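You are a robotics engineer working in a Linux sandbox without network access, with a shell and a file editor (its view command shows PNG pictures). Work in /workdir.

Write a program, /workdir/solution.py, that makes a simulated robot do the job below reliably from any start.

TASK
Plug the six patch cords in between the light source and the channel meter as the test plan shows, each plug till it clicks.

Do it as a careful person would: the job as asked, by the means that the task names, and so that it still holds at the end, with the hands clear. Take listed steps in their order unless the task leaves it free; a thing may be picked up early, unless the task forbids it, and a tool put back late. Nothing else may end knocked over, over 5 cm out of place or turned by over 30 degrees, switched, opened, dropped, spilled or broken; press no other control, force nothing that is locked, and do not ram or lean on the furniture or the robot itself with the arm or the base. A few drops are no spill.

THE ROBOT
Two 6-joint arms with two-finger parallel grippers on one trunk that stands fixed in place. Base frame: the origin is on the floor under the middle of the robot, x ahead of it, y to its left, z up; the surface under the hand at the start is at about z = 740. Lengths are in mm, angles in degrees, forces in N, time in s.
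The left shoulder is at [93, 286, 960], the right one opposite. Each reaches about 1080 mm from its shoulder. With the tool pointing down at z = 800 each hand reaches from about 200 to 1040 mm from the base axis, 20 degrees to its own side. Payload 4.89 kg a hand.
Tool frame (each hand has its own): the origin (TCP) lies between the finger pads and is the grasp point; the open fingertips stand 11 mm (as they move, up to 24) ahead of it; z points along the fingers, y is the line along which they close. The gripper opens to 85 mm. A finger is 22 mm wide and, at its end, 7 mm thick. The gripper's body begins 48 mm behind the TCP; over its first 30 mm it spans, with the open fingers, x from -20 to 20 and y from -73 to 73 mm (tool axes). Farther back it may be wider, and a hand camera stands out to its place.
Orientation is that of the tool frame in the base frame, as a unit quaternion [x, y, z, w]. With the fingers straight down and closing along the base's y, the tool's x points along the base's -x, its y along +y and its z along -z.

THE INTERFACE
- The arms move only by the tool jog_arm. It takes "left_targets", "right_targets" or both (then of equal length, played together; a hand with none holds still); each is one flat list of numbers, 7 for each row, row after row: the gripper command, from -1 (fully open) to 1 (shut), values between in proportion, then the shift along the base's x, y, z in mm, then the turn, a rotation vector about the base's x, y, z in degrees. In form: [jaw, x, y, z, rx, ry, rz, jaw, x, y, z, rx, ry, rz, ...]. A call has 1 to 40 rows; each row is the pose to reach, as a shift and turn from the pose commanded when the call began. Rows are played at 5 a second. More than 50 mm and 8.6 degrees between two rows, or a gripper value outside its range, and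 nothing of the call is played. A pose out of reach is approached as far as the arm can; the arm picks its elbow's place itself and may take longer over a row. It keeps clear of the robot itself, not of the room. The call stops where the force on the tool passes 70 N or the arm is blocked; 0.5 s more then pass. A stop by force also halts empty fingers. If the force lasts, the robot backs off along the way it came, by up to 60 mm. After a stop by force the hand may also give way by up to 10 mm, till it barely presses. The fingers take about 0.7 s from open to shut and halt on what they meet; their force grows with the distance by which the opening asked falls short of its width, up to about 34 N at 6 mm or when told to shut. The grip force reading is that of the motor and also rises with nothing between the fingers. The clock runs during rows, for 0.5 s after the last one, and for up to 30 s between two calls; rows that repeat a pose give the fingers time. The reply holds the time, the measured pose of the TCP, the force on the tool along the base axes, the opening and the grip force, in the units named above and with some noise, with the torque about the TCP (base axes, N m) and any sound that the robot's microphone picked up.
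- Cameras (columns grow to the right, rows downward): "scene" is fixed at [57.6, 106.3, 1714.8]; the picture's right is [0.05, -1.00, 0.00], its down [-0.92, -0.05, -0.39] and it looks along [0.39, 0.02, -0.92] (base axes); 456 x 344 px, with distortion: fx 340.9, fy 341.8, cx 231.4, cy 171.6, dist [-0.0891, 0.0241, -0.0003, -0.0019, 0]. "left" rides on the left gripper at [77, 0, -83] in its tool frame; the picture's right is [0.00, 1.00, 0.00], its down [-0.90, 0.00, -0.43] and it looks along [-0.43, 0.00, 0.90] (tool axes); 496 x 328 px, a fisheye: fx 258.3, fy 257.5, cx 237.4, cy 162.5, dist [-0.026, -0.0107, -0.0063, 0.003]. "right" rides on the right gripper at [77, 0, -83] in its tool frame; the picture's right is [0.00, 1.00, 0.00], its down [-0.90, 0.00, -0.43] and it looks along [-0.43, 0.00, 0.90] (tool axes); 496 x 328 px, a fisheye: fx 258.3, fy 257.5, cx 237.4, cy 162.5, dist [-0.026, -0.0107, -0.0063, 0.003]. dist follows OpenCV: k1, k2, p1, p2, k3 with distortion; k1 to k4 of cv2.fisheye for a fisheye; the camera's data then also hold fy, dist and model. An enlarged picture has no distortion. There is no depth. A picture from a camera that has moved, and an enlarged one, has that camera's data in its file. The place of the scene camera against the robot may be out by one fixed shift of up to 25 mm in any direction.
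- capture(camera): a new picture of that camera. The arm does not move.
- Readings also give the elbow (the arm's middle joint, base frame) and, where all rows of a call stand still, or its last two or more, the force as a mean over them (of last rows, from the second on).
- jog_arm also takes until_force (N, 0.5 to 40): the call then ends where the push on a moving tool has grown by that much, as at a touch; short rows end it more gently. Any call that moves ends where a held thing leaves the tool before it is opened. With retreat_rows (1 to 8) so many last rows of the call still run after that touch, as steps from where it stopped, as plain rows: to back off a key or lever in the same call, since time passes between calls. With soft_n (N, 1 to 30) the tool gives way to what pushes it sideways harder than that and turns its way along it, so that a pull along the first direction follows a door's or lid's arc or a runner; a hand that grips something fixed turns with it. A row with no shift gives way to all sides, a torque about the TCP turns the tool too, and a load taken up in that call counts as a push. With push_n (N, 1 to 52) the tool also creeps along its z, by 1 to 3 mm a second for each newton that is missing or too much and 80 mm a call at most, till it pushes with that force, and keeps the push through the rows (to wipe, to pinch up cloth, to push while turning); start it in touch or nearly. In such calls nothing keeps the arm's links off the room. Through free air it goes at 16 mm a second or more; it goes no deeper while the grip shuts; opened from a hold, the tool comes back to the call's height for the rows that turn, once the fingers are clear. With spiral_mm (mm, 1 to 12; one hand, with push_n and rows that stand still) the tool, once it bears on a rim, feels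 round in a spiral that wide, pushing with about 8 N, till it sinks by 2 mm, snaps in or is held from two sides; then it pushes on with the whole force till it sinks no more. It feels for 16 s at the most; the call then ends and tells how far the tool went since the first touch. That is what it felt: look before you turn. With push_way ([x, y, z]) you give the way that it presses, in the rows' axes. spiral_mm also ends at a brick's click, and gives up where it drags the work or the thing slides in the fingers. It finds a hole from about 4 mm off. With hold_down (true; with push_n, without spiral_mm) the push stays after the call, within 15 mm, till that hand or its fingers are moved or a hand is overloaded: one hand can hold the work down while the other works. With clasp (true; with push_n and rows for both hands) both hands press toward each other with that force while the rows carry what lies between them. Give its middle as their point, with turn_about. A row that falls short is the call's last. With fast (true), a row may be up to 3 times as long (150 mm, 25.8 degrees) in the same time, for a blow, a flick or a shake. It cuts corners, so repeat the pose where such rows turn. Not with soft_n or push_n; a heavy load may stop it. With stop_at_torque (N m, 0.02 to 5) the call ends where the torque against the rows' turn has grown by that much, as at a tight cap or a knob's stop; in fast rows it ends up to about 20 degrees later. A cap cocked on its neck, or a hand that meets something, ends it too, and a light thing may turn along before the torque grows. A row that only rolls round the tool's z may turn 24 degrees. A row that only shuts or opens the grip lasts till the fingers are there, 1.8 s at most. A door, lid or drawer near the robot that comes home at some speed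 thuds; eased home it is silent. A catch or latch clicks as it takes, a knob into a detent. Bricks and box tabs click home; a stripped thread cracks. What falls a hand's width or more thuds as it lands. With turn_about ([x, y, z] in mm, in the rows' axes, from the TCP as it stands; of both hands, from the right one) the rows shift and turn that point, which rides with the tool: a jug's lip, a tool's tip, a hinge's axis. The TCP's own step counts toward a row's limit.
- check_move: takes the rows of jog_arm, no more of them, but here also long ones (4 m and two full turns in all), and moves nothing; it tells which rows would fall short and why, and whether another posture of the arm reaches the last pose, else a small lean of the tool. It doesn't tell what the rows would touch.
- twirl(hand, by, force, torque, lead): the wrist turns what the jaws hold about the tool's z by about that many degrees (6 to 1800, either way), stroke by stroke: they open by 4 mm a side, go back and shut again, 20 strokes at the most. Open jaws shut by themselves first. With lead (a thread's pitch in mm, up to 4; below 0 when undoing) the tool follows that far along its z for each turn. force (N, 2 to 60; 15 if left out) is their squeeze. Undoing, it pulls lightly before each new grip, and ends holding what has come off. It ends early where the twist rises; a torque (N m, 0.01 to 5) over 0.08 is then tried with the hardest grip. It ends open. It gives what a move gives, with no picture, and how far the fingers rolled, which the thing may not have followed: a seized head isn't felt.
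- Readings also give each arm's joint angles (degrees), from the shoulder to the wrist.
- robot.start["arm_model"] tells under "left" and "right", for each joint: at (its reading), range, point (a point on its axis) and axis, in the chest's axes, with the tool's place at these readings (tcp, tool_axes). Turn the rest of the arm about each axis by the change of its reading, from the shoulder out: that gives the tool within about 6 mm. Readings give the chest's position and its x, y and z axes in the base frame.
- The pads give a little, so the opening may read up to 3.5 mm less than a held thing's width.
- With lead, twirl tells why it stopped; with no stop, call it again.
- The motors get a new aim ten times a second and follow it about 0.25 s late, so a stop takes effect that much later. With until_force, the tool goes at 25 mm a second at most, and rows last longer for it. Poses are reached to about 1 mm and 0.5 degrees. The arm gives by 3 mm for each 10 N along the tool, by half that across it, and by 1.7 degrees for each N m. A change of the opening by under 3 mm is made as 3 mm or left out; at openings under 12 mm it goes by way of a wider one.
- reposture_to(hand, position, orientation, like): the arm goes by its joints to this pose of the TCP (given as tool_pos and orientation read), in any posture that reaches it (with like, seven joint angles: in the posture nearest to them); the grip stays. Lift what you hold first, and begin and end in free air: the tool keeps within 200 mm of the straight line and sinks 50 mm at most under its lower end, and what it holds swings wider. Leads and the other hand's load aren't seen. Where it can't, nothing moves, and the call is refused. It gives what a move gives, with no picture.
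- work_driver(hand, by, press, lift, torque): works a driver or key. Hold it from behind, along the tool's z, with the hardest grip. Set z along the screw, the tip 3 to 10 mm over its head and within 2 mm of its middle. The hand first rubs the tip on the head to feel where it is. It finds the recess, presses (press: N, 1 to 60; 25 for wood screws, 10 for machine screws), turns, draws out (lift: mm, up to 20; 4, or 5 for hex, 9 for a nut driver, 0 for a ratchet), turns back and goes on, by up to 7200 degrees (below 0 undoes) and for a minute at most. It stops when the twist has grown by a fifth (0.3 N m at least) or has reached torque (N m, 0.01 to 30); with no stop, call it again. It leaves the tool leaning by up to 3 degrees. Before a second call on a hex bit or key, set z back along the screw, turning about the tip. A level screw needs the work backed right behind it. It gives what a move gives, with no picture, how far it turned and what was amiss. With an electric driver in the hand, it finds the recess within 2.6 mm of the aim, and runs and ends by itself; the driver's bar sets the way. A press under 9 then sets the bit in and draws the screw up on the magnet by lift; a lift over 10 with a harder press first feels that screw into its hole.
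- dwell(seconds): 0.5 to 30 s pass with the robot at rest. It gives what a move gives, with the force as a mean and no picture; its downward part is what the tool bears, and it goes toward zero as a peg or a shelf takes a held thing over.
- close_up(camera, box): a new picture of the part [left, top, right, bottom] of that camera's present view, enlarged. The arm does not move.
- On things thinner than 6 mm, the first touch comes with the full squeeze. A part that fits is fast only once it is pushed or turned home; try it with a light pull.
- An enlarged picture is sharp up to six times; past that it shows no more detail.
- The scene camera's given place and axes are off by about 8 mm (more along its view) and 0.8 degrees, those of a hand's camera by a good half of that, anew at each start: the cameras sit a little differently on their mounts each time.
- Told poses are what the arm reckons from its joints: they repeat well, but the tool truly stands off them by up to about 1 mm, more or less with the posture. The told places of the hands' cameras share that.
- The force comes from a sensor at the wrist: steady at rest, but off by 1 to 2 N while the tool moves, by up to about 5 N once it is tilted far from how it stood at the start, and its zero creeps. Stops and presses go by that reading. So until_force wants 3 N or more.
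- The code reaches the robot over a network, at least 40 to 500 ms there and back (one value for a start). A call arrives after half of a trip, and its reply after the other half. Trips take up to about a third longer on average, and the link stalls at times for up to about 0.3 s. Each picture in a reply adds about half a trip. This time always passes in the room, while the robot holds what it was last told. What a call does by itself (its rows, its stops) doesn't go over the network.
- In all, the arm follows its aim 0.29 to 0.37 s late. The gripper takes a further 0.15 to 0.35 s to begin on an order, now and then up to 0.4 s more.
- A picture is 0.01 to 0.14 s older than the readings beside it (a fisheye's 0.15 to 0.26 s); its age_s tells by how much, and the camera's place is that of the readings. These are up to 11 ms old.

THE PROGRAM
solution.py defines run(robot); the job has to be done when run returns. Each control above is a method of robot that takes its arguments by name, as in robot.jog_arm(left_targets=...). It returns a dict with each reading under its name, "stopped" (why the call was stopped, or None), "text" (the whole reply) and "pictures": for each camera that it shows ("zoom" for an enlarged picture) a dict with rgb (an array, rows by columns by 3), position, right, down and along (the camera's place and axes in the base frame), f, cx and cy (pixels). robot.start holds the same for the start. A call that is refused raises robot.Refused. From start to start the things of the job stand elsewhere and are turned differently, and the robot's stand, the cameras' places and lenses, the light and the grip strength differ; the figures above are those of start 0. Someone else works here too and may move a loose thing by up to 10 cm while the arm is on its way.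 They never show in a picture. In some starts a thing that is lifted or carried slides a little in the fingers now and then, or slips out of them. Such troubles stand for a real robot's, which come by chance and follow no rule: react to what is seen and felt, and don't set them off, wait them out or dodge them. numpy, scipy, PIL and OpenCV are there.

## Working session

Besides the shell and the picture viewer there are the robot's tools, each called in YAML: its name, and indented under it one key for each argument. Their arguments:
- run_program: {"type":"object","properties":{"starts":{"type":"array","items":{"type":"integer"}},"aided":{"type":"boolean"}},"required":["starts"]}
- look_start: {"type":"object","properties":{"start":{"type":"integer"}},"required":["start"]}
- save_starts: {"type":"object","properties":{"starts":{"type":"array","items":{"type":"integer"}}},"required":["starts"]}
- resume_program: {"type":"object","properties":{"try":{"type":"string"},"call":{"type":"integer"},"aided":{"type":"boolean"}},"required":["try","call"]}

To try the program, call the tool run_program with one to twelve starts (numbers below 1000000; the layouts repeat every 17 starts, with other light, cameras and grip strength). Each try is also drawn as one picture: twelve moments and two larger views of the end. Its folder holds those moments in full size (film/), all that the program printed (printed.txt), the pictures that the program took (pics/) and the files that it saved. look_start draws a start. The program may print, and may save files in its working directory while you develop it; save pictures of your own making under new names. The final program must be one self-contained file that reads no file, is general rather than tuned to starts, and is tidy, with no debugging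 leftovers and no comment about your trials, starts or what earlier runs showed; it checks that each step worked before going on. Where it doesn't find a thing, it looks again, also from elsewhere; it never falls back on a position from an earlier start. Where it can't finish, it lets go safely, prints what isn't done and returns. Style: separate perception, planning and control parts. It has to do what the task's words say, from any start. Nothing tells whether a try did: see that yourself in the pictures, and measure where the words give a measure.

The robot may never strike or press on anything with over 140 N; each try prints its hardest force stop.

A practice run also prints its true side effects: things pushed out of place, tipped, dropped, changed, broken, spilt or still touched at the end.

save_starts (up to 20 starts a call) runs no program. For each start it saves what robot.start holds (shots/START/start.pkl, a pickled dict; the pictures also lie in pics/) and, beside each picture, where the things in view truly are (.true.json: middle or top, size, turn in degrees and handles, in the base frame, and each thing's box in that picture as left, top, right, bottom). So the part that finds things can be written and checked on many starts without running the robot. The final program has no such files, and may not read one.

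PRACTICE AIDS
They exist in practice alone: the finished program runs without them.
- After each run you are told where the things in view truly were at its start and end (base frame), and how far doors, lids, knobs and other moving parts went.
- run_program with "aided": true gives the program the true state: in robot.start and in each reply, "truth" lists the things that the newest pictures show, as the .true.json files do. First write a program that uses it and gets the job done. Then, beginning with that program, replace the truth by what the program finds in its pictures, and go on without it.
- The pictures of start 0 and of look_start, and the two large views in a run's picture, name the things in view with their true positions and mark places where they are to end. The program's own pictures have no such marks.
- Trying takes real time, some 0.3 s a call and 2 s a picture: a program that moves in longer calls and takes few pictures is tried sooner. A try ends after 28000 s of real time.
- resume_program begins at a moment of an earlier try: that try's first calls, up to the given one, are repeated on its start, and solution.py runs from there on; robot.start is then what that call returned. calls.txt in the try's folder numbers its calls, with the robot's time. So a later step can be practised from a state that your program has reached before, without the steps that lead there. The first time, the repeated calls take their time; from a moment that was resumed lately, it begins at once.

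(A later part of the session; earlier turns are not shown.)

```bash
cd /workdir && ls && ls src dev runs | head -100 && wc -l src/*.py && cat src/a_head.py src/h_plan.py
```

```text
dev
pics
runs
shots
solution.py
src
start0
v
dev:
base.py
brief.py
build.sh
calls.py
cam.py
e1.py
e2.py
e3.py
e4.py
e5.py
e6.py
lib.py
mont.py
show.py
src_v1
t1.py
t10.py
t11.py
t2.py
t3.py
t4.py
t5.py
t6.py
t7.py
t8.py
t9.py
tail.py
x1.py

runs:
002_start9
003_start0
004_start0
005_start0
006_start18
006_start20
006_start22
006_start26
006_start27
006_start28
006_start29
006_start30
007_start0
007_start22
008_start0
009_start0
010_start0
010_start18
010_start22
011_start0
011_start22
011_start26
012_start0
012_start12
012_start22
012_start26
012_start5
013_start0
013_start11
013_start12
013_start13
013_start14
013_start2
013_start22
013_start26

src:
a_head.py
b_view.py
c_sockets.py
d_plugs.py
e_card.py
h_plan.py
m_arm.py
n_look.py
o_hand.py
p_job.py
  117 src/a_head.py
  188 src/b_view.py
   96 src/c_sockets.py
  216 src/d_plugs.py
   71 src/e_card.py
  314 src/h_plan.py
  132 src/m_arm.py
  133 src/n_look.py
  226 src/o_hand.py
  202 src/p_job.py
 1695 total
"""Plug six patch cords in between a light source and a channel meter, as the test plan shows.

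Lengths are in mm and angles in degrees, in the robot's base frame unless stated otherwise.
"""
import itertools
from collections import Counter
from contextlib import suppress
from dataclasses import dataclass, field
from functools import cache, cached_property

import cv2
import numpy as np
from scipy import ndimage
from scipy.optimize import least_squares, linear_sum_assignment
from scipy.spatial.transform import Rotation

# ----------------------------------------------------------------------------------------------
# Shapes of the things
# ----------------------------------------------------------------------------------------------
BENCH_Z = 740.0

# An instrument. Its frame: origin in the middle of the socket row, x into the panel, y to the left.
CASE_WIDTH, CASE_DEPTH, CASE_HEIGHT = 250.0, 135.0, 92.0
SOCKET_HEIGHT = 45.0
SOCKET_Z = BENCH_Z + SOCKET_HEIGHT
SOCKET_Y = 36.0 * np.array([2.5, 1.5, 0.5, -0.5, -1.5, -2.5])
BEZEL_HALF, BEZEL_OFFSET = (11.6, 7.4), (0.42, -0.1, -0.12)
RIM_HALF = (7.1, 4.05)

# A plug. Its frame: origin in the middle of the body's front face, x toward the tips, y to the left.
BODY_LENGTH, BODY_HALF = 27.0, (6.87, 5.37)
TIP_LENGTH, TIP_HALF = 11.1, (5.72, 2.65)
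BOOT_END = -43.0
RESTING_Z = BENCH_Z + 5.5
CORD_LENGTH = 445.0
PLUG_MIDDLE = np.array([-16.0, 0.0, 0.0])

HUES = {"orange": 24, "yellow": 48, "green": 135, "aqua": 186, "blue": 221, "violet": 283}

UP = np.array([0.0, 0.0, 1.0])


# ----------------------------------------------------------------------------------------------
# Geometry
# ----------------------------------------------------------------------------------------------
def turn(axes, angles):
    return Rotation.from_euler(axes, angles, degrees=True).as_matrix()


def heading(yaw):
    return np.array([np.cos(np.radians(yaw)), np.sin(np.radians(yaw)), 0.0])


def wrap(angle):
    return (angle + 180.0) % 360.0 - 180.0


def grid(*axes):
    """All combinations of the given coordinates, one to a row."""
    return np.stack(np.meshgrid(*axes, indexing="ij"), -1).reshape(-1, len(axes)).astype(float)


def span(low, high, step):
    return np.linspace(low, high, int(np.ceil((high - low) / step)) + 1)


def placed(points, places, z):
    """Flat points (x, y) laid out at each of the places (x, y, yaw), at the height z."""
    cos, sin = np.cos(np.radians(places[:, 2:])), np.sin(np.radians(places[:, 2:]))
    x = places[:, :1] + cos * points[:, 0] - sin * points[:, 1]
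    y = places[:, 1:2] + sin * points[:, 0] + cos * points[:, 1]
    return np.stack([x, y, np.full_like(x, z)], -1)


@dataclass(eq=False)
class Pose:
    p: np.ndarray
    R: np.ndarray

    def __call__(self, points):
        return np.asarray(points, float) @ self.R.T + self.p

    def __matmul__(self, other):
        return Pose(self(other.p), self.R @ other.R)

    @property
    def inverse(self):
        return Pose(-self.p @ self.R, self.R.T)

    @property
    def yaw(self):
        return float(np.degrees(np.arctan2(self.R[1, 0], self.R[0, 0])))

    @property
    def pitch(self):
        """How far the x axis points up."""
        return float(np.degrees(np.arcsin(self.R[2, 0])))

    def shifted(self, shift):
        return Pose(self.p + shift, self.R)

    def at_height(self, z):
        return Pose(np.append(self.p[:2], z), self.R)

    def nudged(self, shift=(0, 0, 0), twist=(0, 0, 0), pivot=(0, 0, 0)):
        """This pose after a shift and a turn about a pivot, all in its own axes."""
        axes = Rotation.from_rotvec(twist, degrees=True).as_matrix()
        return self @ Pose(np.asarray(shift, float) + pivot - axes @ pivot, axes)


IDENTITY = Pose(np.zeros(3), np.eye(3))


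def level_pose(x, y, z, yaw):
    return Pose(np.array([x, y, z], float), turn("z", yaw))


# ----------------------------------------------------------------------------------------------
# Planning: the hand and the scene
# ----------------------------------------------------------------------------------------------
FINGER_REACH, FINGER_HALF_WIDTH, FINGER_THICKNESS = 23.8, 11.0, 7.0
WORK_OPENING, TIGHT_OPENING = 22.0, 18.0
TILTS, MOST_YAW = (15.0, 9.0, 22.0), 115.0
GRIP_CLEARANCE, COMB_CLEARANCE, HOVER_HEIGHT = 0.9, 4.5, 60.0
CASE = grid([0, CASE_DEPTH], [-CASE_WIDTH / 2, CASE_WIDTH / 2], [-SOCKET_HEIGHT, CASE_HEIGHT - SOCKET_HEIGHT])
PLUG_HULL = slab([BOOT_END, TIP_LENGTH], BODY_HALF)


def tool_axes(yaw, tilt, roll=0.0):
    """Fingers down and leaning `tilt` forward along the heading `yaw`; the camera is behind them."""
    return turn("ZYX", [yaw, -tilt, roll]) @ np.diag([-1.0, 1.0, -1.0])


def grip_at(point, axes, clearance=GRIP_CLEARANCE, depth=4.0):
    """The tool pose whose fingers reach `depth` past a point, or less where they come too near the bench."""
    lowest = abs(axes[2, 0]) * FINGER_HALF_WIDTH + abs(axes[2, 1]) * (TIGHT_OPENING / 2 + FINGER_THICKNESS)
    room = (point[2] - lowest - BENCH_Z - clearance) / -axes[2, 2]
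    return Pose(point + axes[:, 2] * (min(depth, room) - FINGER_REACH), axes)


@cache
def hand_points(opening):
    """Points that fill the fingers, their links, the gripper's body and the camera, in tool axes."""
    half = opening / 2
    layers = [(FINGER_REACH, 10, FINGER_HALF_WIDTH, half + FINGER_THICKNESS, 4), (10, -15, 12, half + 17, 6),
              (-15, -35, 20, half + 32, 10), (-35, -78, 20, 68, 12), (-78, -160, 45, 60, 15)]
    parts = [grid(span(-x, x, step), span(-y, y, step), span(back, front, step)) for front, back, x, y, step in layers]
    return np.vstack(parts + [grid(span(50, 100, 15), span(-45, 45, 15), span(-110, -65, 15))])


@dataclass
class Grip:
    """Where the tool takes a thing, and how wide the fingers are open on the way there."""
    pose: Pose
    opening: float

    @property
    def hover(self):
        return self.pose.shifted(UP * HOVER_HEIGHT)


@dataclass
class Scene:
    """What is known of the bench. A socket is a pair: the panel's index and the place in its row."""
    panels: list = field(default_factory=list)
    plan: dict = field(default_factory=dict)
    plugged: set = field(default_factory=set)
    loose: list = field(default_factory=list)
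    mistaken: list = field(default_factory=list)
    chart: Chart = None

    @property
    def middle(self):
        return np.mean([panel.p for panel in self.panels], axis=0)

    def seat(self, socket):
        return self.panels[socket[0]].nudged([0, SOCKET_Y[socket[1]], 0])

    def sockets(self, colour):
        return [socket for socket in sorted(self.plan) if self.plan[socket] == colour]

    def waiting(self, colour):
        return [socket for socket in self.sockets(colour) if socket not in self.plugged]

    def anchor(self, colour):
        """The pose of a cord's plugged end, if it has one."""
        return next((self.seat(socket) for socket in self.sockets(colour) if socket in self.plugged), None)

    def others(self, plug):
        return [other for other in self.loose if plug is None or other.colour != plug.colour
                or np.linalg.norm(other.middle - plug.middle) > 11.0]

    def other_end(self, plug):
        """The pose of the plug at the other end of the cord, if it is known."""
        return next((other.pose for other in self.others(plug) if other.colour == plug.colour), self.anchor(plug.colour))

    def cases(self):
        return [panel(CASE) for panel in self.panels]

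    def seated(self):
        return [self.seat(socket)(part) for socket in self.plugged for part in (BODY, BOOT)]

    def collides(self, tool, opening, loose=()):
        """Whether the hand, come down from above to this pose, meets an instrument or a plug."""
        points = tool(hand_points(opening))
        things = [(panel, CASE, 3.0) for panel in self.panels]
        things += [(self.seat(socket), part, 1.5) for socket in self.plugged for part in (BODY, BOOT)]
        things += [(plug.pose, part, 0.3) for plug in loose for part in (TIPS, BODY, BOOT)]
        for pose, corners, margin in things:
            local = level_pose(*pose.p, pose.yaw).inverse(points)
            if np.any(np.all(local < corners.max(axis=0) + margin, axis=1)
                      & np.all(local[:, :2] > corners.min(axis=0)[:2] - margin, axis=1)):
                return True
        return points[:, 2].min() < BENCH_Z - 1.5

    def room(self, points):
        """How far points lie in front of the nearer of the two panels."""
        return np.min([-panel.inverse(points)[..., 0] for panel in self.panels], axis=0)


# ----------------------------------------------------------------------------------------------
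# Planning: which plug goes where, and in what order
# ----------------------------------------------------------------------------------------------
def cord_line(one, other):
    """Roughly how a cord comes to lie between two plug poses: a V whose legs leave them straight."""
    roots = [pose([BOOT_END - 35, 0, 0])[:2] for pose in (one, other)]
    chord = roots[1] - roots[0]
    width = np.linalg.norm(chord) + 1e-6
    back = np.array([-abs(chord[1]), chord[0] * np.sign(chord[1])]) / width
    apex = (roots[0] + roots[1]) / 2 + back * np.sqrt(max((CORD_LENGTH - 90) ** 2 - width ** 2, 0)) / 2
    corners = [one.p[:2], roots[0], apex, roots[1], other.p[:2]]
    return np.vstack([np.linspace(a, b, 30) for a, b in zip(corners, corners[1:])])


def crossing(start, goal, other_end):
    """From 0 to 1: how surely a plug that is brought from `start` to `goal` passes its cord's other end."""
    return ramp((goal[..., 1] - other_end[1]) * np.sign(start[1] - other_end[1]), 25.0, -10.0)


def choose_task(scene, hindrance):
    """The plug and socket to do next.

    It is the first step of the order that lays the fewest cords over waiting plugs, strains the fewest, and
    never crosses an end over a loose one, which would twist that onto its edge.
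    """
    plugs = scene.loose
    middles = np.reshape([plug.middle[:2] for plug in plugs], (-1, 2))

    def covering(line):
        return ramp(np.linalg.norm(line[:, None] - middles, axis=-1).min(axis=0), 36.0, 16.0)

    @cache
    def step(index, socket, partner):
        """What the step costs by itself, and for each plug that is still loose."""
        plug, seat = plugs[index], scene.seat(socket)
        if partner is None:
            end = next(scene.seat(other) for other in scene.sockets(plug.colour) if other != socket)
            return 0.3 * crossing(plug.middle, seat.p, end.p), covering(cord_line(seat, end)).tolist()
        end = plugs[partner].pose
        strain = 1.5 * ramp(np.linalg.norm(seat.p - plugs[partner].middle), 260.0, 400.0)
        return strain + 2.5 * crossing(plug.middle, seat.p, end.p), covering(cord_line(seat, end)[:60]).tolist()

    def options(left, waiting):
        for index in left:
            partner = next((j for j in left - {index} if plugs[j].colour == plugs[index].colour), None)
            for socket in waiting:
                if scene.plan[socket] == plugs[index].colour:
                    own, covered = step(index, socket, partner)
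                    yield index, socket, own + sum(covered[j] for j in left - {index, partner}), own

    @cache
    def least_cost(left, waiting):
        steps = list(options(left, waiting))
        steps = [option for option in steps if option[3] < 2.5] or steps
        return min((cost + least_cost(left - {i}, waiting - {socket}) for i, socket, cost, _ in steps), default=0.0)

    left, waiting = frozenset(range(len(plugs))), frozenset(scene.plan) - scene.plugged
    tasks = [(cost + least_cost(left - {i}, waiting - {socket}) + hindrance(plugs[i], socket), plugs[i], socket)
             for i, socket, cost, _ in options(left, waiting)]
    dbg("costs", " ".join(f"{p.colour[:2]}{p.middle[1]:.0f}>{s[0]}{s[1]}:{c:.2f}" for c, p, s in sorted(tasks, key=lambda t: t[0])[:6]))  #DBG
    return min(tasks, key=lambda task: task[0])[1:] if tasks else (None, None)


# ----------------------------------------------------------------------------------------------
# Planning: grips, ways in, and places to lay a plug down
# ----------------------------------------------------------------------------------------------
def plug_grips(scene, plug, attitudes, loose):
    """Those of the grips (yaw, tilt, roll) on a plug's body for which there is room."""
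    poses = [grip_at(plug.middle, tool_axes(*attitude)) for attitude in attitudes if abs(attitude[0]) <= MOST_YAW]
    return [Grip(pose, opening) for opening in (WORK_OPENING, TIGHT_OPENING) for pose in poses
            if not scene.collides(pose, opening, loose)]


def insertion_grips(scene, plug, loose):
    """The grips that an insertion needs: on the narrow sides, with the camera on the cord's side."""
    if plug.on_edge:
        return []
    pitch = np.clip(plug.pose.pitch, -20, 10)
    roll = np.clip(plug.roll - np.clip(plug.roll, -20, 20), -15, 15)
    return plug_grips(scene, plug, [(plug.pose.yaw, tilt + pitch, roll) for tilt in TILTS], loose)


def shifting_grips(scene, plug, loose):
    """Grips from either end, good enough to lay a plug down elsewhere."""
    yaws = [wrap(plug.pose.yaw + back) for back in (0, 180)]
    return plug_grips(scene, plug, [(yaw, tilt, 0) for yaw in yaws for tilt in (5, 15, 30, -15)], loose)


def finger_zone(opening, step):
    """The patch of bench, about a plug's middle, onto which the fingers come down."""
    half = opening / 2 + FINGER_THICKNESS + 1.5
    return grid(span(-15, 14, step), span(-half, half, step))


def plan_approach(scene, view, clutter, plug, grip, attempt):
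    """Waypoints (tool pose, opening) to just above a grip, such that no cord gets between the fingers.

    Where cords are in the way, the fingers either come down behind them and comb them off over the tips, or
    come down shut beside them, skim in over the plug and spread them. Attempts take turns at these.
    """
    frame = level_pose(*plug.middle, plug.pose.yaw)
    upright = grip_at(plug.middle, tool_axes(grip.pose.yaw + 180, 0.0), COMB_CLEARANCE, 1.0)
    skim = grip.pose.at_height(grip_at(plug.middle, grip.pose.R, depth=0.0).p[2] + (12.0 if plug.on_edge else 9.7))

    def free(offsets, opening):
        places = np.column_stack([frame(offsets)[:, :2], np.full(len(offsets), plug.pose.yaw)])
        zone = placed(finger_zone(opening, 1.5), places, RESTING_Z + 6.0)
        return offsets[view.sample(clutter, zone, outside=1.0).max(axis=1) < 0.5]

    def at(pose, offset, rise=0.0):
        return pose.shifted(frame.R @ offset + UP * rise)

    direct = [(grip.hover, grip.opening)]
    if len(free(np.zeros((1, 3)), grip.opening)):
        return direct
    routes = []
    behind = grid(span(-48, -6, 3), [0], [0])
    for opening, extra in ((grip.opening, 0.0), (0.0, 6.0)):
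        for offset in free(behind, opening)[-2:]:
            for pose, slant in ((upright, 0.0), (grip.pose.shifted(UP * (COMB_CLEARANCE - GRIP_CLEARANCE)), 3.0)):
                stops = [(at(pose, offset, HOVER_HEIGHT), opening), (at(pose, offset, 5.0), opening)]
                stops += [(stop, grip.opening) for stop in (at(pose, offset), at(pose, [18, 0, 0]), grip.pose.shifted(UP * 4))]
                routes.append((extra + slant - 0.3 * offset[0] + 60 * (attempt % 2), stops))
    for offset in free(grid(span(-42, 42, 3), span(-42, 42, 3), [0]), 0.0):
        stops = [(at(skim, offset, HOVER_HEIGHT - 10), 0.0), (at(skim, offset), 0.0), (skim, 0.0), (skim, grip.opening)]
        routes.append((2 * np.hypot(1.5 * offset[0], offset[1]) + 8, stops))
    for _, route in sorted(routes, key=lambda route: route[0])[:80]:
        if not any(scene.collides(tool, opening, scene.others(plug)) for tool, opening in route):
            return route
    return direct


def overhang(view, clutter, plug):
    """How far back a plug has to go to be out from under the cords that cross it."""
    xs = span(-BODY_LENGTH - 6, TIP_LENGTH + 3, 1.0)
    strip = plug.pose(grid(xs, span(-9, 9, 1.0), [BODY_HALF[1]]))
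    crossed = (view.sample(clutter, strip) > 0.5).reshape(len(xs), -1).any(axis=1)
    return TIP_LENGTH + 10.0 - xs[crossed].min() if crossed.any() else 0.0


def landing_costs(scene, places, but):
    """How ill each (x, y, yaw) suits as a new place for a plug's middle: cords, instruments and edges count."""
    taken = np.max(list(scene.chart.layers.values()), axis=0)
    if but is not None:
        taken = taken * (np.linalg.norm(scene.chart.cells[..., :2] - but.middle[:2], axis=-1) > 18.0)
    crowd = scene.chart.read(taken, placed(grid(span(-30, 30, 3), span(-27, 27, 3)), places, BENCH_Z)).mean(axis=1)
    middles = placed(np.zeros((1, 2)), places, BENCH_Z)[:, 0]
    room = scene.room(middles)
    return (12 * crowd + 4 * ramp(room, 85, 40) + 3 * ramp(room, 150, 260) + 3 * ramp(middles[:, 0], 420, 330)
            + 4 * ramp(np.abs(middles[:, 1] - scene.middle[1]), 300, 360) + 2 * ramp(np.abs(wrap(places[:, 2])), 30, 130))


def plan_landings(scene, plug, held, rolls):
    """Tool poses, best first, that lay a plug down in the open, with its cord in a wide and untwisted bend."""
    yaw = np.sign(plug.pose.yaw) * (180.0 - MOST_YAW) if held.R[0, 0] > 0 else 0.0
    places = grid(span(-300, -40, 10), span(-380, 380, 10), [yaw]) + [*scene.middle[:2], 0]
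    moved = np.linalg.norm(places[:, :2] - plug.middle[:2], axis=1)
    costs = landing_costs(scene, places, plug) + moved / 300 + ramp(moved, 70, 40)
    end = scene.other_end(plug)
    if end is not None:
        width = 200.0 if scene.anchor(plug.colour) else 60.0
        costs += 1.5 * ramp(np.abs(places[:, 1] - end.p[1]), width, 0) + 0.7 * crossing(plug.middle, places, end.p)
        costs += 6 * ramp(np.linalg.norm(places[:, :2] - end.p[:2], axis=1), 290, 380)
    for roll in rolls:
        for x, y, _ in places[np.argsort(costs)[:60:3]]:
            tool = level_pose(x, y, RESTING_Z, yaw).nudged(-PLUG_MIDDLE, [roll, 0, 0]) @ held.inverse
            tool = tool.shifted(UP * max(BENCH_Z + 0.5 - tool(hand_points(WORK_OPENING))[:, 2].min(), 0.0))
            if not scene.collides(tool, WORK_OPENING, scene.others(plug)):
                yield tool


def plan_drags(scene, colour, plug):
    """Ways to draw a plug into the open by its cord, best first: the grip on the cord and the shift."""
    anchor = scene.anchor(colour)
    if plug is not None:
        places, lengths = scene.chart.trace(colour, plug.pose([BOOT_END - 3, 0, 0]))
        root = [*plug.pose([BOOT_END, 0, 0])[:2], plug.pose.yaw + 180]
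        places, lengths = np.vstack([root, places[lengths < 170]]), np.append(0.0, lengths[lengths < 170])
    else:
        end = next((other.pose for other in scene.loose if other.colour == colour), anchor)
        cells = scene.chart.cells[scene.chart.layers[colour] > 0.8]
        if end is None and not len(cells):
            return []
        start = cells[np.argmin(cells[:, 0])] if end is None else end([BOOT_END - 3, 0, 0])
        places, lengths = scene.chart.trace(colour, start)
        places, lengths = places[lengths > 120] + [0, 0, 180], CORD_LENGTH - lengths[lengths > 120]
    others = np.max([layer for name, layer in scene.chart.layers.items() if name != colour], axis=0)
    crossed = scene.chart.read(others, placed(grid(span(-14, 14, 1.5), span(-12, 12, 1.5)), places, BENCH_Z))
    pulls = grid(np.arange(-180, 180, 15), [40, 60, 80, 100, 125, 150])
    shifts = np.array([heading(yaw) * length for yaw, length in pulls])
    drags = []
    for place, length, covered in zip(places, lengths, crossed.max(axis=1, initial=0.0)):
        point = np.append(place[:2], BENCH_Z + 1.5)
        poses = [grip_at(point, tool_axes((place[2] + 90) % 180 - 90, tilt), -1.0) for tilt in (0.0, 10.0)]
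        grip = next((Grip(pose, 14.0) for pose in poses if not scene.collides(pose, 14.0, scene.others(plug))), None)
        if grip is None:
            continue
        # The plug follows the fingers on a leash, and turns toward them as it goes.
        middle = plug.middle if plug is not None else point - heading(place[2]) * length
        leash = middle - (point + shifts)
        distance = np.linalg.norm(leash[:, :2], axis=1)
        ends = point + shifts + leash * np.minimum((length + 27) / distance, 1.0)[:, None]
        costs = landing_costs(scene, np.column_stack([ends[:, :2], np.degrees(np.arctan2(leash[:, 1], leash[:, 0]))]), plug)
        costs += 3 * ramp(distance - length - 27, 35, 0) + 3 * ramp(np.abs(wrap(pulls[:, 0] - place[2])), 50, 120)
        costs += 9 * (scene.room(point + shifts) < 75) + 9 * (scene.room(point + shifts) > 290) + pulls[:, 1] / 200
        if anchor is not None:
            costs += 9 * (np.linalg.norm(point + shifts - anchor([BOOT_END, 0, 0]), axis=1) > CORD_LENGTH - length - 50)
        drags.append((costs.min() + 4 * covered + length / 80, grip, shifts[np.argmin(costs)]))
    return [(grip, shift) for _, grip, shift in sorted(drags, key=lambda drag: drag[0])]
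```

```bash
cd /workdir && cat src/m_arm.py src/n_look.py
```

```text
# ----------------------------------------------------------------------------------------------
# Control: one arm
# ----------------------------------------------------------------------------------------------
FULL_OPENING = 85.0
CLEAR_Z = BENCH_Z + 150.0


class Setback(Exception):
    """A step did not work out."""


def require(condition, trouble):
    if not condition:
        raise Setback(trouble)


class Arm:
    """Keeps track of one arm's commanded and measured state, moves it and takes its pictures."""

    def __init__(self, robot, side):
        self.robot, self.side = robot, side
        self.sounds = ""
        self.note(robot.start)
        self.aim = self.pose
        self.jaw = self.opening
        self.lens = robot.start["pictures"][side]
        self.camera = self.pose.inverse @ View(self.lens).told
        self.mount = IDENTITY
        self.sight_error = IDENTITY

    def note(self, reply):
        side = self.side
        self.pose = Pose(np.array(reply[f"{side}_tool_pos"], float),
                         Rotation.from_quat(reply[f"{side}_orientation"]).as_matrix())
        self.force = np.array(reply.get(f"{side}_mean force", reply[f"{side}_wrist_force"]), float)
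        self.opening = float(reply[f"{side}_opening"])
        self.sounds += str(reply.get("heard") or "")
        self.stopped = reply.get("stopped")

    def heard(self, sound):
        """Whether that sound has been picked up since this was last asked."""
        picked_up, self.sounds = sound in self.sounds, self.sounds.replace(sound, "")
        return picked_up

    def rows(self, poses):
        jaw = float(np.clip(1 - 2 * self.jaw / FULL_OPENING, -1, 1))
        return [float(value) for pose in poses for value in
                (jaw, *(pose.p - self.aim.p), *Rotation.from_matrix(pose.R @ self.aim.R.T).as_rotvec(degrees=True))]

    def reaches(self, *targets):
        reply = self.robot.check_move(**{f"{self.side}_targets": self.rows(targets)})
        return "fall short" not in reply["text"]

    def move(self, *targets, step=45.0, rest=0, jaw=None, **options):
        """Go through the poses in straight lines. Returns False if the move was stopped on its way."""
        if jaw is not None:
            self.jaw = jaw
        poses, last = [], self.aim
        for target in targets or [self.aim]:
            twist = Rotation.from_matrix(target.R @ last.R.T).as_rotvec()
            count = max(1, int(np.ceil(max(np.linalg.norm(target.p - last.p) / step,
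                                           np.degrees(np.linalg.norm(twist)) / 8.0))))
            poses += [Pose(last.p + (target.p - last.p) * k / count,
                           Rotation.from_rotvec(twist * k / count).as_matrix() @ last.R) for k in range(1, count + 1)]
            last = target
        poses += [last] * rest
        for first in range(0, len(poses), 40):
            part = poses[first:first + 40]
            self.note(self.robot.jog_arm(**{f"{self.side}_targets": self.rows(part)}, **options))
            if self.stopped:
                self.aim = self.halt_on([self.aim] + part) if "row's line" in self.stopped else self.pose
                break
            self.aim = self.pose if "push_n" in options else part[-1]
        astray = Rotation.from_matrix(self.pose.R @ self.aim.R.T).magnitude()
        if np.linalg.norm(self.pose.p - self.aim.p) > 12.0 or np.degrees(astray) > 4.0:
            self.aim = self.pose
            return False
        return not self.stopped

    def feel(self, *targets, limit=7.0, step=8.0, rest=0):
        """Like `move`, but slowly, and it ends at a touch or where a cord comes taut."""
        return self.move(*targets, step=step, rest=rest, until_force=limit)

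    def settle(self, target):
        """Make up for the little by which the tool has missed a pose."""
        for _ in range(2):
            if np.linalg.norm(target.p - self.pose.p) > 0.25:
                self.move(target @ self.pose.inverse @ self.aim, rest=2)

    def travel(self, target, jaw=None):
        """Go as near to a pose as the arm can, by way of a height that is clear of everything."""
        stops = [pose.at_height(CLEAR_Z) for pose in (self.aim, target) if pose.p[2] < CLEAR_Z]
        self.move(*stops, target, rest=1, jaw=jaw)
        require(not self.stopped, "the arm was stopped on its way")
        self.aim = self.pose

    def grip(self, opening):
        self.move(jaw=opening, rest=2)

    def halt_on(self, poses):
        """After a stop the commanded pose lies on the rows' line, as far along as the tool got."""
        best = self.pose
        nearest = 3.0
        for a, b in zip(poses, poses[1:]):
            line = b.p - a.p
            share = np.clip((self.pose.p - a.p) @ line / max(line @ line, 1e-9), 0, 1)
            distance = np.linalg.norm(a.p + share * line - self.pose.p)
            if distance < nearest:
                nearest = distance
                best = Pose(a.p + share * line, a.R if np.allclose(a.R, b.R) else self.pose.R)
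        return best

    def viewpoint(self, target, yaw, dip, distance, raised=0.0):
        """The tool pose whose camera sees `target` from that heading and dip, `raised` above the picture's middle."""
        lean = np.degrees(np.arccos(self.camera.R[2, 2]))
        axes = tool_axes(yaw, 90.0 - dip - lean + raised)
        sight = heading(yaw) * np.cos(np.radians(dip)) - UP * np.sin(np.radians(dip))
        return Pose(np.asarray(target, float) - sight * distance - axes @ (self.camera @ self.mount).p, axes)

    def look(self, points, margin=4):
        """An enlarged picture of the part of the view that holds the points."""
        lens = View(self.lens)
        pixels = lens.pixels((self.pose @ self.camera @ self.mount).inverse(points))
        low, high = pixels.min(axis=0) - margin, pixels.max(axis=0) + margin
        half = np.minimum(np.maximum((high - low) / 2, 41), lens.size / 2 - 1)
        middle = np.clip((low + high) / 2, half, lens.size - 1 - half)
        box = [int(round(v)) for v in (*(middle - half), *(middle + half))]
        reply = self.robot.close_up(camera=self.side, box=box)
        self.sounds += str(reply.get("heard") or "")
        return View(reply["pictures"]["zoom"], self.mount)


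# ----------------------------------------------------------------------------------------------
# Control: looking round
# ----------------------------------------------------------------------------------------------
BENCH_MIDDLE = np.array([590.0, 30.0, SOCKET_Z])
SOCKET_ROW = grid([-8, 8], [-112, 112], [-15, 30])
AROUND_PLUG = grid([-55, 25], [-20, 20], [0])


def find_panels(arm):
    """Where the two socket rows are, the left one first."""
    for ahead, yaw, dip, distance in [(0, 0, 48, 400), (0, 0, 35, 400), (80, 12, 42, 420), (-60, -12, 55, 420)]:
        middle = BENCH_MIDDLE + [ahead, 0, 0]
        arm.travel(arm.viewpoint(middle, yaw, dip, distance, 5), FULL_OPENING)
        views = [arm.look(middle + grid([-130, 130], [y - 140, y + 140], [0])) for y in (-260, 0, 260)]
        rows = find_rows(views, middle, (150, 320), span(-18, 18, 1.5), 2)
        dbg("rows", *[a for pose, scores in rows for a in (pose.p, pose.yaw, scores)])  #DBG
        if all(np.median(scores) > 0.15 for _, scores in rows):
            return sorted((pose for pose, _ in rows), key=lambda pose: -pose.p[1])
    raise Setback("the two instruments were not found")


def study_panel(arm, panel):
    """Calibrate the arm's camera on a panel. Returns the panel's exact pose and its labels."""
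    views = []
    for yaw, dip, distance in [(0, 62, 230), (35, 45, 230), (20, 28, 240), (-20, 28, 240), (-35, 45, 230), (0, 40, 200)]:
        pose = arm.viewpoint(panel.p, panel.yaw + yaw, dip, distance, 4)
        if views:
            require(arm.move(pose, rest=1) or not arm.stopped, "the arm was stopped on its way")
        else:
            arm.travel(pose, FULL_OPENING)
        views.append(arm.look(panel(SOCKET_ROW)))
    found = calibrate(views, panel)
    require(found is not None, "the camera could not be calibrated")
    arm.mount, panel = found
    last = View(views[-1].picture, arm.mount)
    panel, share = refine_panel([last], panel, [0.5, 0.5, 0, 0, 0, 0.2], reaches=(1.0,))
    dbg("cal", arm.side, arm.mount.p, euler(arm.mount), panel.p, panel.yaw, share)  #DBG
    require(share > 0.4, "the instrument has moved")
    return panel, read_labels(last, panel)


def read_card(arm, middle, labels):
    centre = middle + CARD_PLACE + [20, 0, 35]
    for aside, dip, distance in [(0, 28, 440), (0, 35, 520), (-80, 22, 460), (80, 22, 460)]:
        arm.travel(arm.viewpoint(centre + [0, aside, 0], 0, dip, distance, 10), FULL_OPENING)
        plan = read_plan(arm.look(centre + grid([0], [aside - 240, aside + 240], [-130, 130])), middle, labels)
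        if plan:
            return plan
    raise Setback("the test plan could not be read")


def locate_panel(arm, scene, index, hiding=()):
    """Measure a panel anew from where the arm is. Returns how far it has moved."""
    old = scene.panels[index]
    hiding = [*hiding, *scene.seated()]
    slack = [3, 3, 0, 0, 0, 2]
    view = arm.look(old(grid([-8, 8], [-108, 108], [-14, 14])))
    near, _ = find_rows([view], old.p, (8, 8), old.yaw + span(-4, 4, 1))[0]
    panel, share = max((refine_panel([view], guess, slack, hiding) for guess in (old, near)), key=lambda fit: fit[1])
    if share < 0.4 or not row_ends(view, panel):
        view = arm.look(old(grid([-110, 110], [-220, 220], [0])))
        far, _ = find_rows([view], old.p, (110, 110), old.yaw + span(-30, 30, 1.5))[0]
        panel, share = refine_panel([arm.look(far(SOCKET_ROW))], far, slack)
    dbg("panel", index, (old.inverse @ panel).p, panel.yaw - old.yaw, share)  #DBG
    require(share > 0.3, "an instrument is not where it was")
    scene.panels[index] = panel
    return np.linalg.norm(panel(SOCKET_ROW) - old(SOCKET_ROW), axis=1).max()


def look_over_bench(arm, scene):
    """Find the loose plugs and chart the cords."""
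    middle = np.array([scene.middle[0] - 105, scene.middle[1], BENCH_Z])
    views, masks = [], []
    for y in np.array([250, 0, -250]) * (1 if arm.pose.p[1] > middle[1] else -1):
        arm.travel(arm.viewpoint(middle + [0, y, 0], 0, 84, 520, 14), FULL_OPENING)
        views.append(arm.look(middle + grid([-215, 215], [y - 200, y + 200], [0]), 0))
        masks.append(views[-1].clear_of(scene.cases() + scene.seated(), 2))
    scene.chart = Chart(views, masks, middle[:2] - [215, 450], middle[:2] + [215, 450])
    scene.loose = []
    for colour in HUES:
        found = []
        for view, mask in zip(views, masks):
            for plug in find_plugs(view, colour, mask):
                zone = plug.pose(PLUG_MIDDLE + np.pad(finger_zone(WORK_OPENING, 1.5), ((0, 0), (0, 1))))
                plug.clutter = float(ramp(view.sample(clutter_layer(view, plug, mask, 3.0), zone).mean(), 0.0, 0.04))
                found.append(plug)
        found = [plug for plug in distinct(found) if plug.score > 0.8 or plug.score > 0.45 and not any(
            other.colour == colour and np.linalg.norm(other.middle - plug.middle) < 15 for other in scene.mistaken)]
        scene.loose += found[:len(scene.waiting(colour))]
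    dbg("overview", " ".join(f"{p.colour[:2]}{p.score:.2f}/{p.clutter:.1f}({p.middle[0]:.0f},{p.middle[1]:.0f},{p.pose.yaw:.0f})" for p in scene.loose))  #DBG


def look_from_above(arm, scene, plug):
    """A close view from above, and the plug as it shows in it."""
    arm.travel(arm.viewpoint(plug.middle, 0, 84, 240, 14), WORK_OPENING)
    view = arm.look(plug.middle + grid([-65, 65], [-65, 65], [0]))
    near = [other for other in find_plugs(view, plug.colour, view.clear_of(scene.cases() + scene.seated(), 2))
            if np.linalg.norm(other.middle - plug.middle) < 20 and other.score > 0.5]
    if not near:
        scene.mistaken.append(plug)
        raise Setback("no plug is seen there")
    dbg("above", near[0].middle, euler(near[0].pose), near[0].score)  #DBG
    return view, near[0]


def look_from_behind(arm, scene, above, plug, hover):
    """A second view, from over a grip, tells how the plug lies."""
    arm.travel(hover)
    seen = measure_lying(above, arm.look(plug.pose(AROUND_PLUG)), plug)
    dbg("behind", seen.middle, euler(seen.pose), seen.score, seen.lies_flat)  #DBG
    if seen.score < 0.3:
        scene.mistaken.append(plug)
        raise Setback("the plug is not where it was seen")
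    return seen


def look_at_seats(arm, scene, index, seated_gap):
    """How far the right plug stands out of each socket of a panel, or None. What is amiss gets a second look."""
    gaps = dict.fromkeys(socket for socket in sorted(scene.plan) if socket[0] == index)
    for dip in (58, 72, 45):
        doubtful = [socket for socket, gap in gaps.items() if gap is None or gap >= seated_gap]
        if dip != 58 and not scene.plugged.intersection(doubtful):
            break
        panel = scene.panels[index]
        arm.travel(arm.viewpoint(panel([-15, 0, 0]), panel.yaw, dip, 230, 6), FULL_OPENING)
        locate_panel(arm, scene, index)
        for socket in doubtful:
            seat = scene.seat(socket)
            gap = measure_gap(arm.look(seat(grid([-52, 4], [-12, 12], [-5, 5]))), scene.plan[socket], seat)
            gaps[socket] = min((value for value in (gap, gaps[socket]) if value is not None), default=None)
    return gaps
```

```bash
cd /workdir && cat src/o_hand.py
```

```text
# ----------------------------------------------------------------------------------------------
# Control: handling plugs
# ----------------------------------------------------------------------------------------------
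PLUG_WIDTH, PLUG_THICKNESS = 2 * BODY_HALF[0], 2 * BODY_HALF[1]
CARRY_RISE, STAND_OFF = 55.0, 12.0
PUSH_LIMIT = 17.0
IN_HAND = grid([-48, 30], [-8, 8], [-5, 8])


@dataclass
class Hold:
    """A plug between the fingers: how it lay, and its pose in tool axes."""
    plug: Plug
    pose: Pose
    on_edge: bool

    def tool(self, plug_pose):
        """The tool pose that brings the plug to a pose."""
        return plug_pose @ self.pose.inverse

    def gap(self, arm, seat):
        return -(seat.inverse @ arm.pose @ self.pose).p[0]


def squared(pose):
    """A plug's pose in tool axes once the pads have centred and squared it."""
    along = pose.R[:, 0] * [1, 0, 1] / np.hypot(pose.R[0, 0], pose.R[2, 0])
    across = np.array([0.0, -np.sign(along[0]), 0.0])
    return Pose(pose(PLUG_MIDDLE) * [1, 0, 1], np.column_stack([along, across, np.cross(along, across)])).nudged(-PLUG_MIDDLE)


def close_on(arm, plug, grip, route):
    """Come in along a route and shut the fingers on a plug; higher up, if they catch a cord beside it."""
    dbg("route", len(route), [(np.round((plug.pose.inverse @ pose.nudged([0, 0, FINGER_REACH])).p - PLUG_MIDDLE).tolist(), o) for pose, o in route[1:2]], "grip", euler(grip.pose), grip.opening)  #DBG
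    for pose, opening in route:
        if opening != arm.jaw:
            arm.grip(opening)
        arm.feel(pose)
        require(np.linalg.norm(arm.pose.p - pose.p) < 8.0, "something is in the fingers' way")
    if arm.aim.p[2] > grip.pose.p[2] + 14:
        arm.feel(grip.pose.shifted(UP * 13), rest=1)
    arm.feel(grip.pose, limit=5.0, step=3.0, rest=2)
    for _ in range(2):
        miss = arm.pose.p - grip.pose.p
        dbg("down", miss, arm.force, bool(arm.stopped))  #DBG
        require(miss[2] < 6.5 and np.hypot(*miss[:2]) < 3.5, "the fingers do not get down beside the plug")
        arm.grip(0.0)
        dbg("closed", arm.opening)  #DBG
        if min(abs(arm.opening - size) for size in (PLUG_WIDTH, PLUG_THICKNESS)) < 0.9:
            return Hold(plug, squared(arm.pose.inverse @ plug.pose), arm.opening < PLUG_THICKNESS + 0.9)
        require(arm.opening > PLUG_THICKNESS, "the fingers missed the plug")
        arm.grip(grip.opening)
        arm.move(arm.aim.shifted(UP * 3.3), rest=1)
    raise Setback("the plug is not gripped cleanly")


def work_free(arm, hold, distance):
    """Draw a gripped plug backward till no cord arches over it any more. Returns a view of it."""
    back, low = -heading(hold.plug.pose.yaw), arm.aim.p[2] + 5.0
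    for shift in (distance, 30.0, 30.0):
        if shift:
            arm.feel(arm.aim.at_height(low), arm.aim.at_height(low).shifted(back * shift), rest=1)
        view = arm.look((arm.pose @ hold.pose)(IN_HAND))
        dbg("free", shift, cord_over(view, hold.plug.colour, arm.pose @ hold.pose))  #DBG
        if cord_over(view, hold.plug.colour, arm.pose @ hold.pose) < 0.05:
            return view
    raise Setback("a cord lies across the plug")


def measure_hold(arm, hold, view):
    """Measure how a plug sits in the fingers. One that lay flat also tells by how much a picture alone errs."""
    guesses = [(arm.pose @ hold.pose).nudged([x, 0, 0]) for x in (0, -4, 4, -8, 8)]
    as_it_lay, _ = best_fit([view], hold.plug.colour, guesses, [3, 2, 0, 0, 0, 0.5], held=True)
    pictured, share = fit_held(view, hold.plug.colour, as_it_lay)
    require(share > 0.3, "the plug is not seen in the fingers")
    error = pictured.inverse @ as_it_lay
    dbg("gripped", (guesses[0].inverse @ as_it_lay).p, share, "err", error.p, euler(error))  #DBG
    if hold.plug.lies_flat and abs(error(PLUG_MIDDLE)[2]) < 1.2 and abs(error.pitch) < 3.0:
        arm.sight_error = error
    hold.pose = arm.pose.inverse @ pictured @ arm.sight_error


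def check_hold(arm, hold):
    """Follow a plug that has slid in the fingers. Returns the view of it."""
    require(abs(arm.opening - PLUG_WIDTH) < 1.0, "the plug has slipped out")
    before = arm.pose @ hold.pose @ arm.sight_error.inverse
    view = arm.look(before(IN_HAND))
    now, share = fit_held(view, hold.plug.colour, before)
    marks = grid([BOOT_END, 0, TIP_LENGTH], [0], [0])
    slide = np.abs(view.project(now(marks)) - view.project(before(marks)))[:, 1] * view.mm_per_pixel(now(marks))
    dbg("inhand", (before.inverse @ now).p, euler(before.inverse @ now), share, "slide", slide)  #DBG
    require(share > 0.3, "the plug is not seen in the fingers")
    if slide.max() > 0.45:
        hold.pose = arm.pose.inverse @ now @ arm.sight_error
    return view


def carry(arm, scene, target):
    """Carry a plug over the cords to a tool pose, keeping away from the panels on the way."""
    z = max(target.p[2], SOCKET_Z + 60.0)
    stops = [arm.aim.shifted(UP * 15)]
    stops += [pose.shifted([-max(70.0 - scene.room(pose.p), 0.0), 0, 0]).at_height(z) for pose in (arm.aim, target)]
    done = arm.feel(*stops, target.at_height(z), target, step=12.0, rest=1)
    dbg("carried", arm.opening, arm.force, arm.sounds, arm.stopped)  #DBG
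    require(arm.opening > PLUG_THICKNESS - 1.0, "the plug has slipped out")
    require(done, "the cord holds the plug back")


def before_socket(scene, hold, socket, gap, rise=0.0):
    """The tool pose that has the plug's tips `gap` in front of its socket."""
    return hold.tool(scene.seat(socket).nudged([-TIP_LENGTH - gap, 0, rise]))


def bring_to(arm, scene, hold, socket):
    """Carry a plug to its socket, wherever the instrument now stands."""
    for _ in range(3):
        carry(arm, scene, before_socket(scene, hold, socket, STAND_OFF + 2, CARRY_RISE))
        if locate_panel(arm, scene, socket[0], [(arm.pose @ hold.pose)(PLUG_HULL)]) < 7.0:
            return
    raise Setback("the instrument does not stay in its place")


def line_up(arm, scene, hold, socket):
    """Set the plug in line with its socket, by a picture that shows both."""
    for _ in range(3):
        require(arm.feel(before_socket(scene, hold, socket, STAND_OFF), rest=2), "something lies in front of the socket")
        sat = hold.pose
        view = check_hold(arm, hold)
        home = before_socket(scene, hold, socket, -TIP_LENGTH)
        require(abs(home.pitch + 15) < 15 and scene.room(home(grid([-FINGER_HALF_WIDTH], [0], [FINGER_REACH]))) > 0.5,
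                "the plug has slid too far in the fingers")
        if hold.pose is sat:
            break
    panel = scene.panels[socket[0]]
    hiding = [(arm.pose @ hold.pose)(PLUG_HULL), *scene.seated()]
    seen, share = refine_panel([view], panel, [0, 2, 2, 0, 0, 0], hiding, (1.2, 0.6), [socket[1]])
    dbg("socket", (panel.inverse @ seen).p, share)  #DBG
    require(share > 0.25, "the socket is not seen in front of the plug")
    scene.panels[socket[0]] = seen.at_height(SOCKET_Z)
    ready = before_socket(scene, hold, socket, 2.0)
    require(arm.feel(ready, step=4.0, rest=2), "something lies in front of the socket")
    arm.settle(ready)


def push_in(arm, hold, seat):
    """Push a lined-up plug in till it clicks. It goes in one steady movement, since it sticks once it rests."""
    way, idle = seat.R[:, 0], arm.force
    arm.heard("snap")
    dbg("start", (seat.inverse @ arm.pose @ hold.pose).p, euler(seat.inverse @ arm.pose @ hold.pose))  #DBG
    for travel in (hold.gap(arm, seat) + 4.5, 2.0, 2.0, 2.0):
        spare = PUSH_LIMIT + (arm.force - idle) @ way
        unhindered = spare > 1.5 and arm.feel(arm.aim.shifted(way * travel), limit=max(spare, 3.0), step=0.5, rest=2)
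        dbg("  push", (seat.inverse @ arm.pose @ hold.pose).p, (arm.force - idle) @ seat.R, arm.sounds, bool(arm.stopped))  #DBG
        clicked = arm.heard("snap")
        if clicked or not unhindered:
            break
    arm.move(arm.aim.shifted(way * min((arm.pose.p - arm.aim.p) @ way, 0.0)), rest=1)
    return clicked


def feel_for_socket(arm, hold, seat):
    """Find the opening by touch, and put the miss down to how the plug sits in the fingers."""
    arm.move(rest=6, push_n=8, spiral_mm=3, push_way=[float(v) for v in seat.R[:, 0]])
    tip = (seat.inverse @ arm.pose @ hold.pose)([TIP_LENGTH, 0, 0])
    dbg("spiral", tip, arm.stopped)  #DBG
    if tip[0] > 3.0:
        hold.pose = hold.pose.nudged(-np.clip(tip * [0, 1, 1], -2.5, 2.5))


def draw_back(arm, hold, seat):
    """Draw a plug that has not clicked straight out of its socket."""
    arm.move(arm.aim.shifted(-seat.R[:, 0] * max(TIP_LENGTH + 6.0 - hold.gap(arm, seat), 0.0)), step=0.8, rest=1)


def insert(arm, scene, hold, socket):
    """Plug in a plug that is held at its socket; where it sticks, draw it back and line it up anew."""
    for attempt in range(4):
        line_up(arm, scene, hold, socket)
        seat = scene.seat(socket)
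        if push_in(arm, hold, seat):
            return
        if attempt and hold.gap(arm, seat) > TIP_LENGTH - 2.0:
            feel_for_socket(arm, hold, seat)
        draw_back(arm, hold, seat)
    raise Setback("the plug did not click")


def let_go(arm):
    """Open the fingers a little and draw them up and away."""
    arm.grip(WORK_OPENING)
    back = arm.aim.R[:, 2] * [-1, -1, 0]
    arm.feel(arm.aim.shifted(UP * 25 + back * 20), limit=10.0)
    arm.move(arm.aim.shifted(UP * 45), rest=1)


def set_down(arm):
    """Lower what the fingers hold till something bears it, and let go."""
    lowest = arm.aim(hand_points(WORK_OPENING))[:, 2].min()
    arm.feel(arm.aim.shifted(-UP * max(lowest - BENCH_Z - 0.5, 0.0)), limit=4.0, step=3.0)
    let_go(arm)


def lay_down(arm, scene, hold, attempt):
    """Lay the held plug down in the open. One on its edge is rolled past its balance, to fall flat."""
    rolls = np.array([45.0, -45.0]) * (-1) ** attempt if hold.on_edge else [0.0]
    for tool in plan_landings(scene, hold.plug, hold.pose, rolls):
        if arm.reaches(tool.shifted(UP * 60), tool):
            dbg("lay", (tool @ hold.pose)(PLUG_MIDDLE), euler(tool @ hold.pose))  #DBG
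            carry(arm, scene, tool.shifted(UP * 20))
            return set_down(arm)
    raise Setback("there is no room to lay the plug down")


def drag(arm, grip, shift):
    """Pinch a cord where it lies and draw it along, with its plug in tow."""
    arm.travel(grip.hover, grip.opening)
    require(arm.feel(grip.pose.shifted(UP * 10)), "something is in the fingers' way")
    arm.feel(grip.pose, limit=4.0, step=1.5)
    arm.move(arm.aim.at_height(arm.pose.p[2] + 0.6), jaw=0.0, rest=3)
    dbg("pinched", arm.opening, arm.pose.p - grip.pose.p, arm.force)  #DBG
    lifted = arm.aim.shifted(UP * 12)
    arm.feel(lifted, lifted.shifted(shift), limit=5.0)
    arm.feel(arm.aim.at_height(grip.pose.p[2] + 5), limit=4.0)
    let_go(arm)
```

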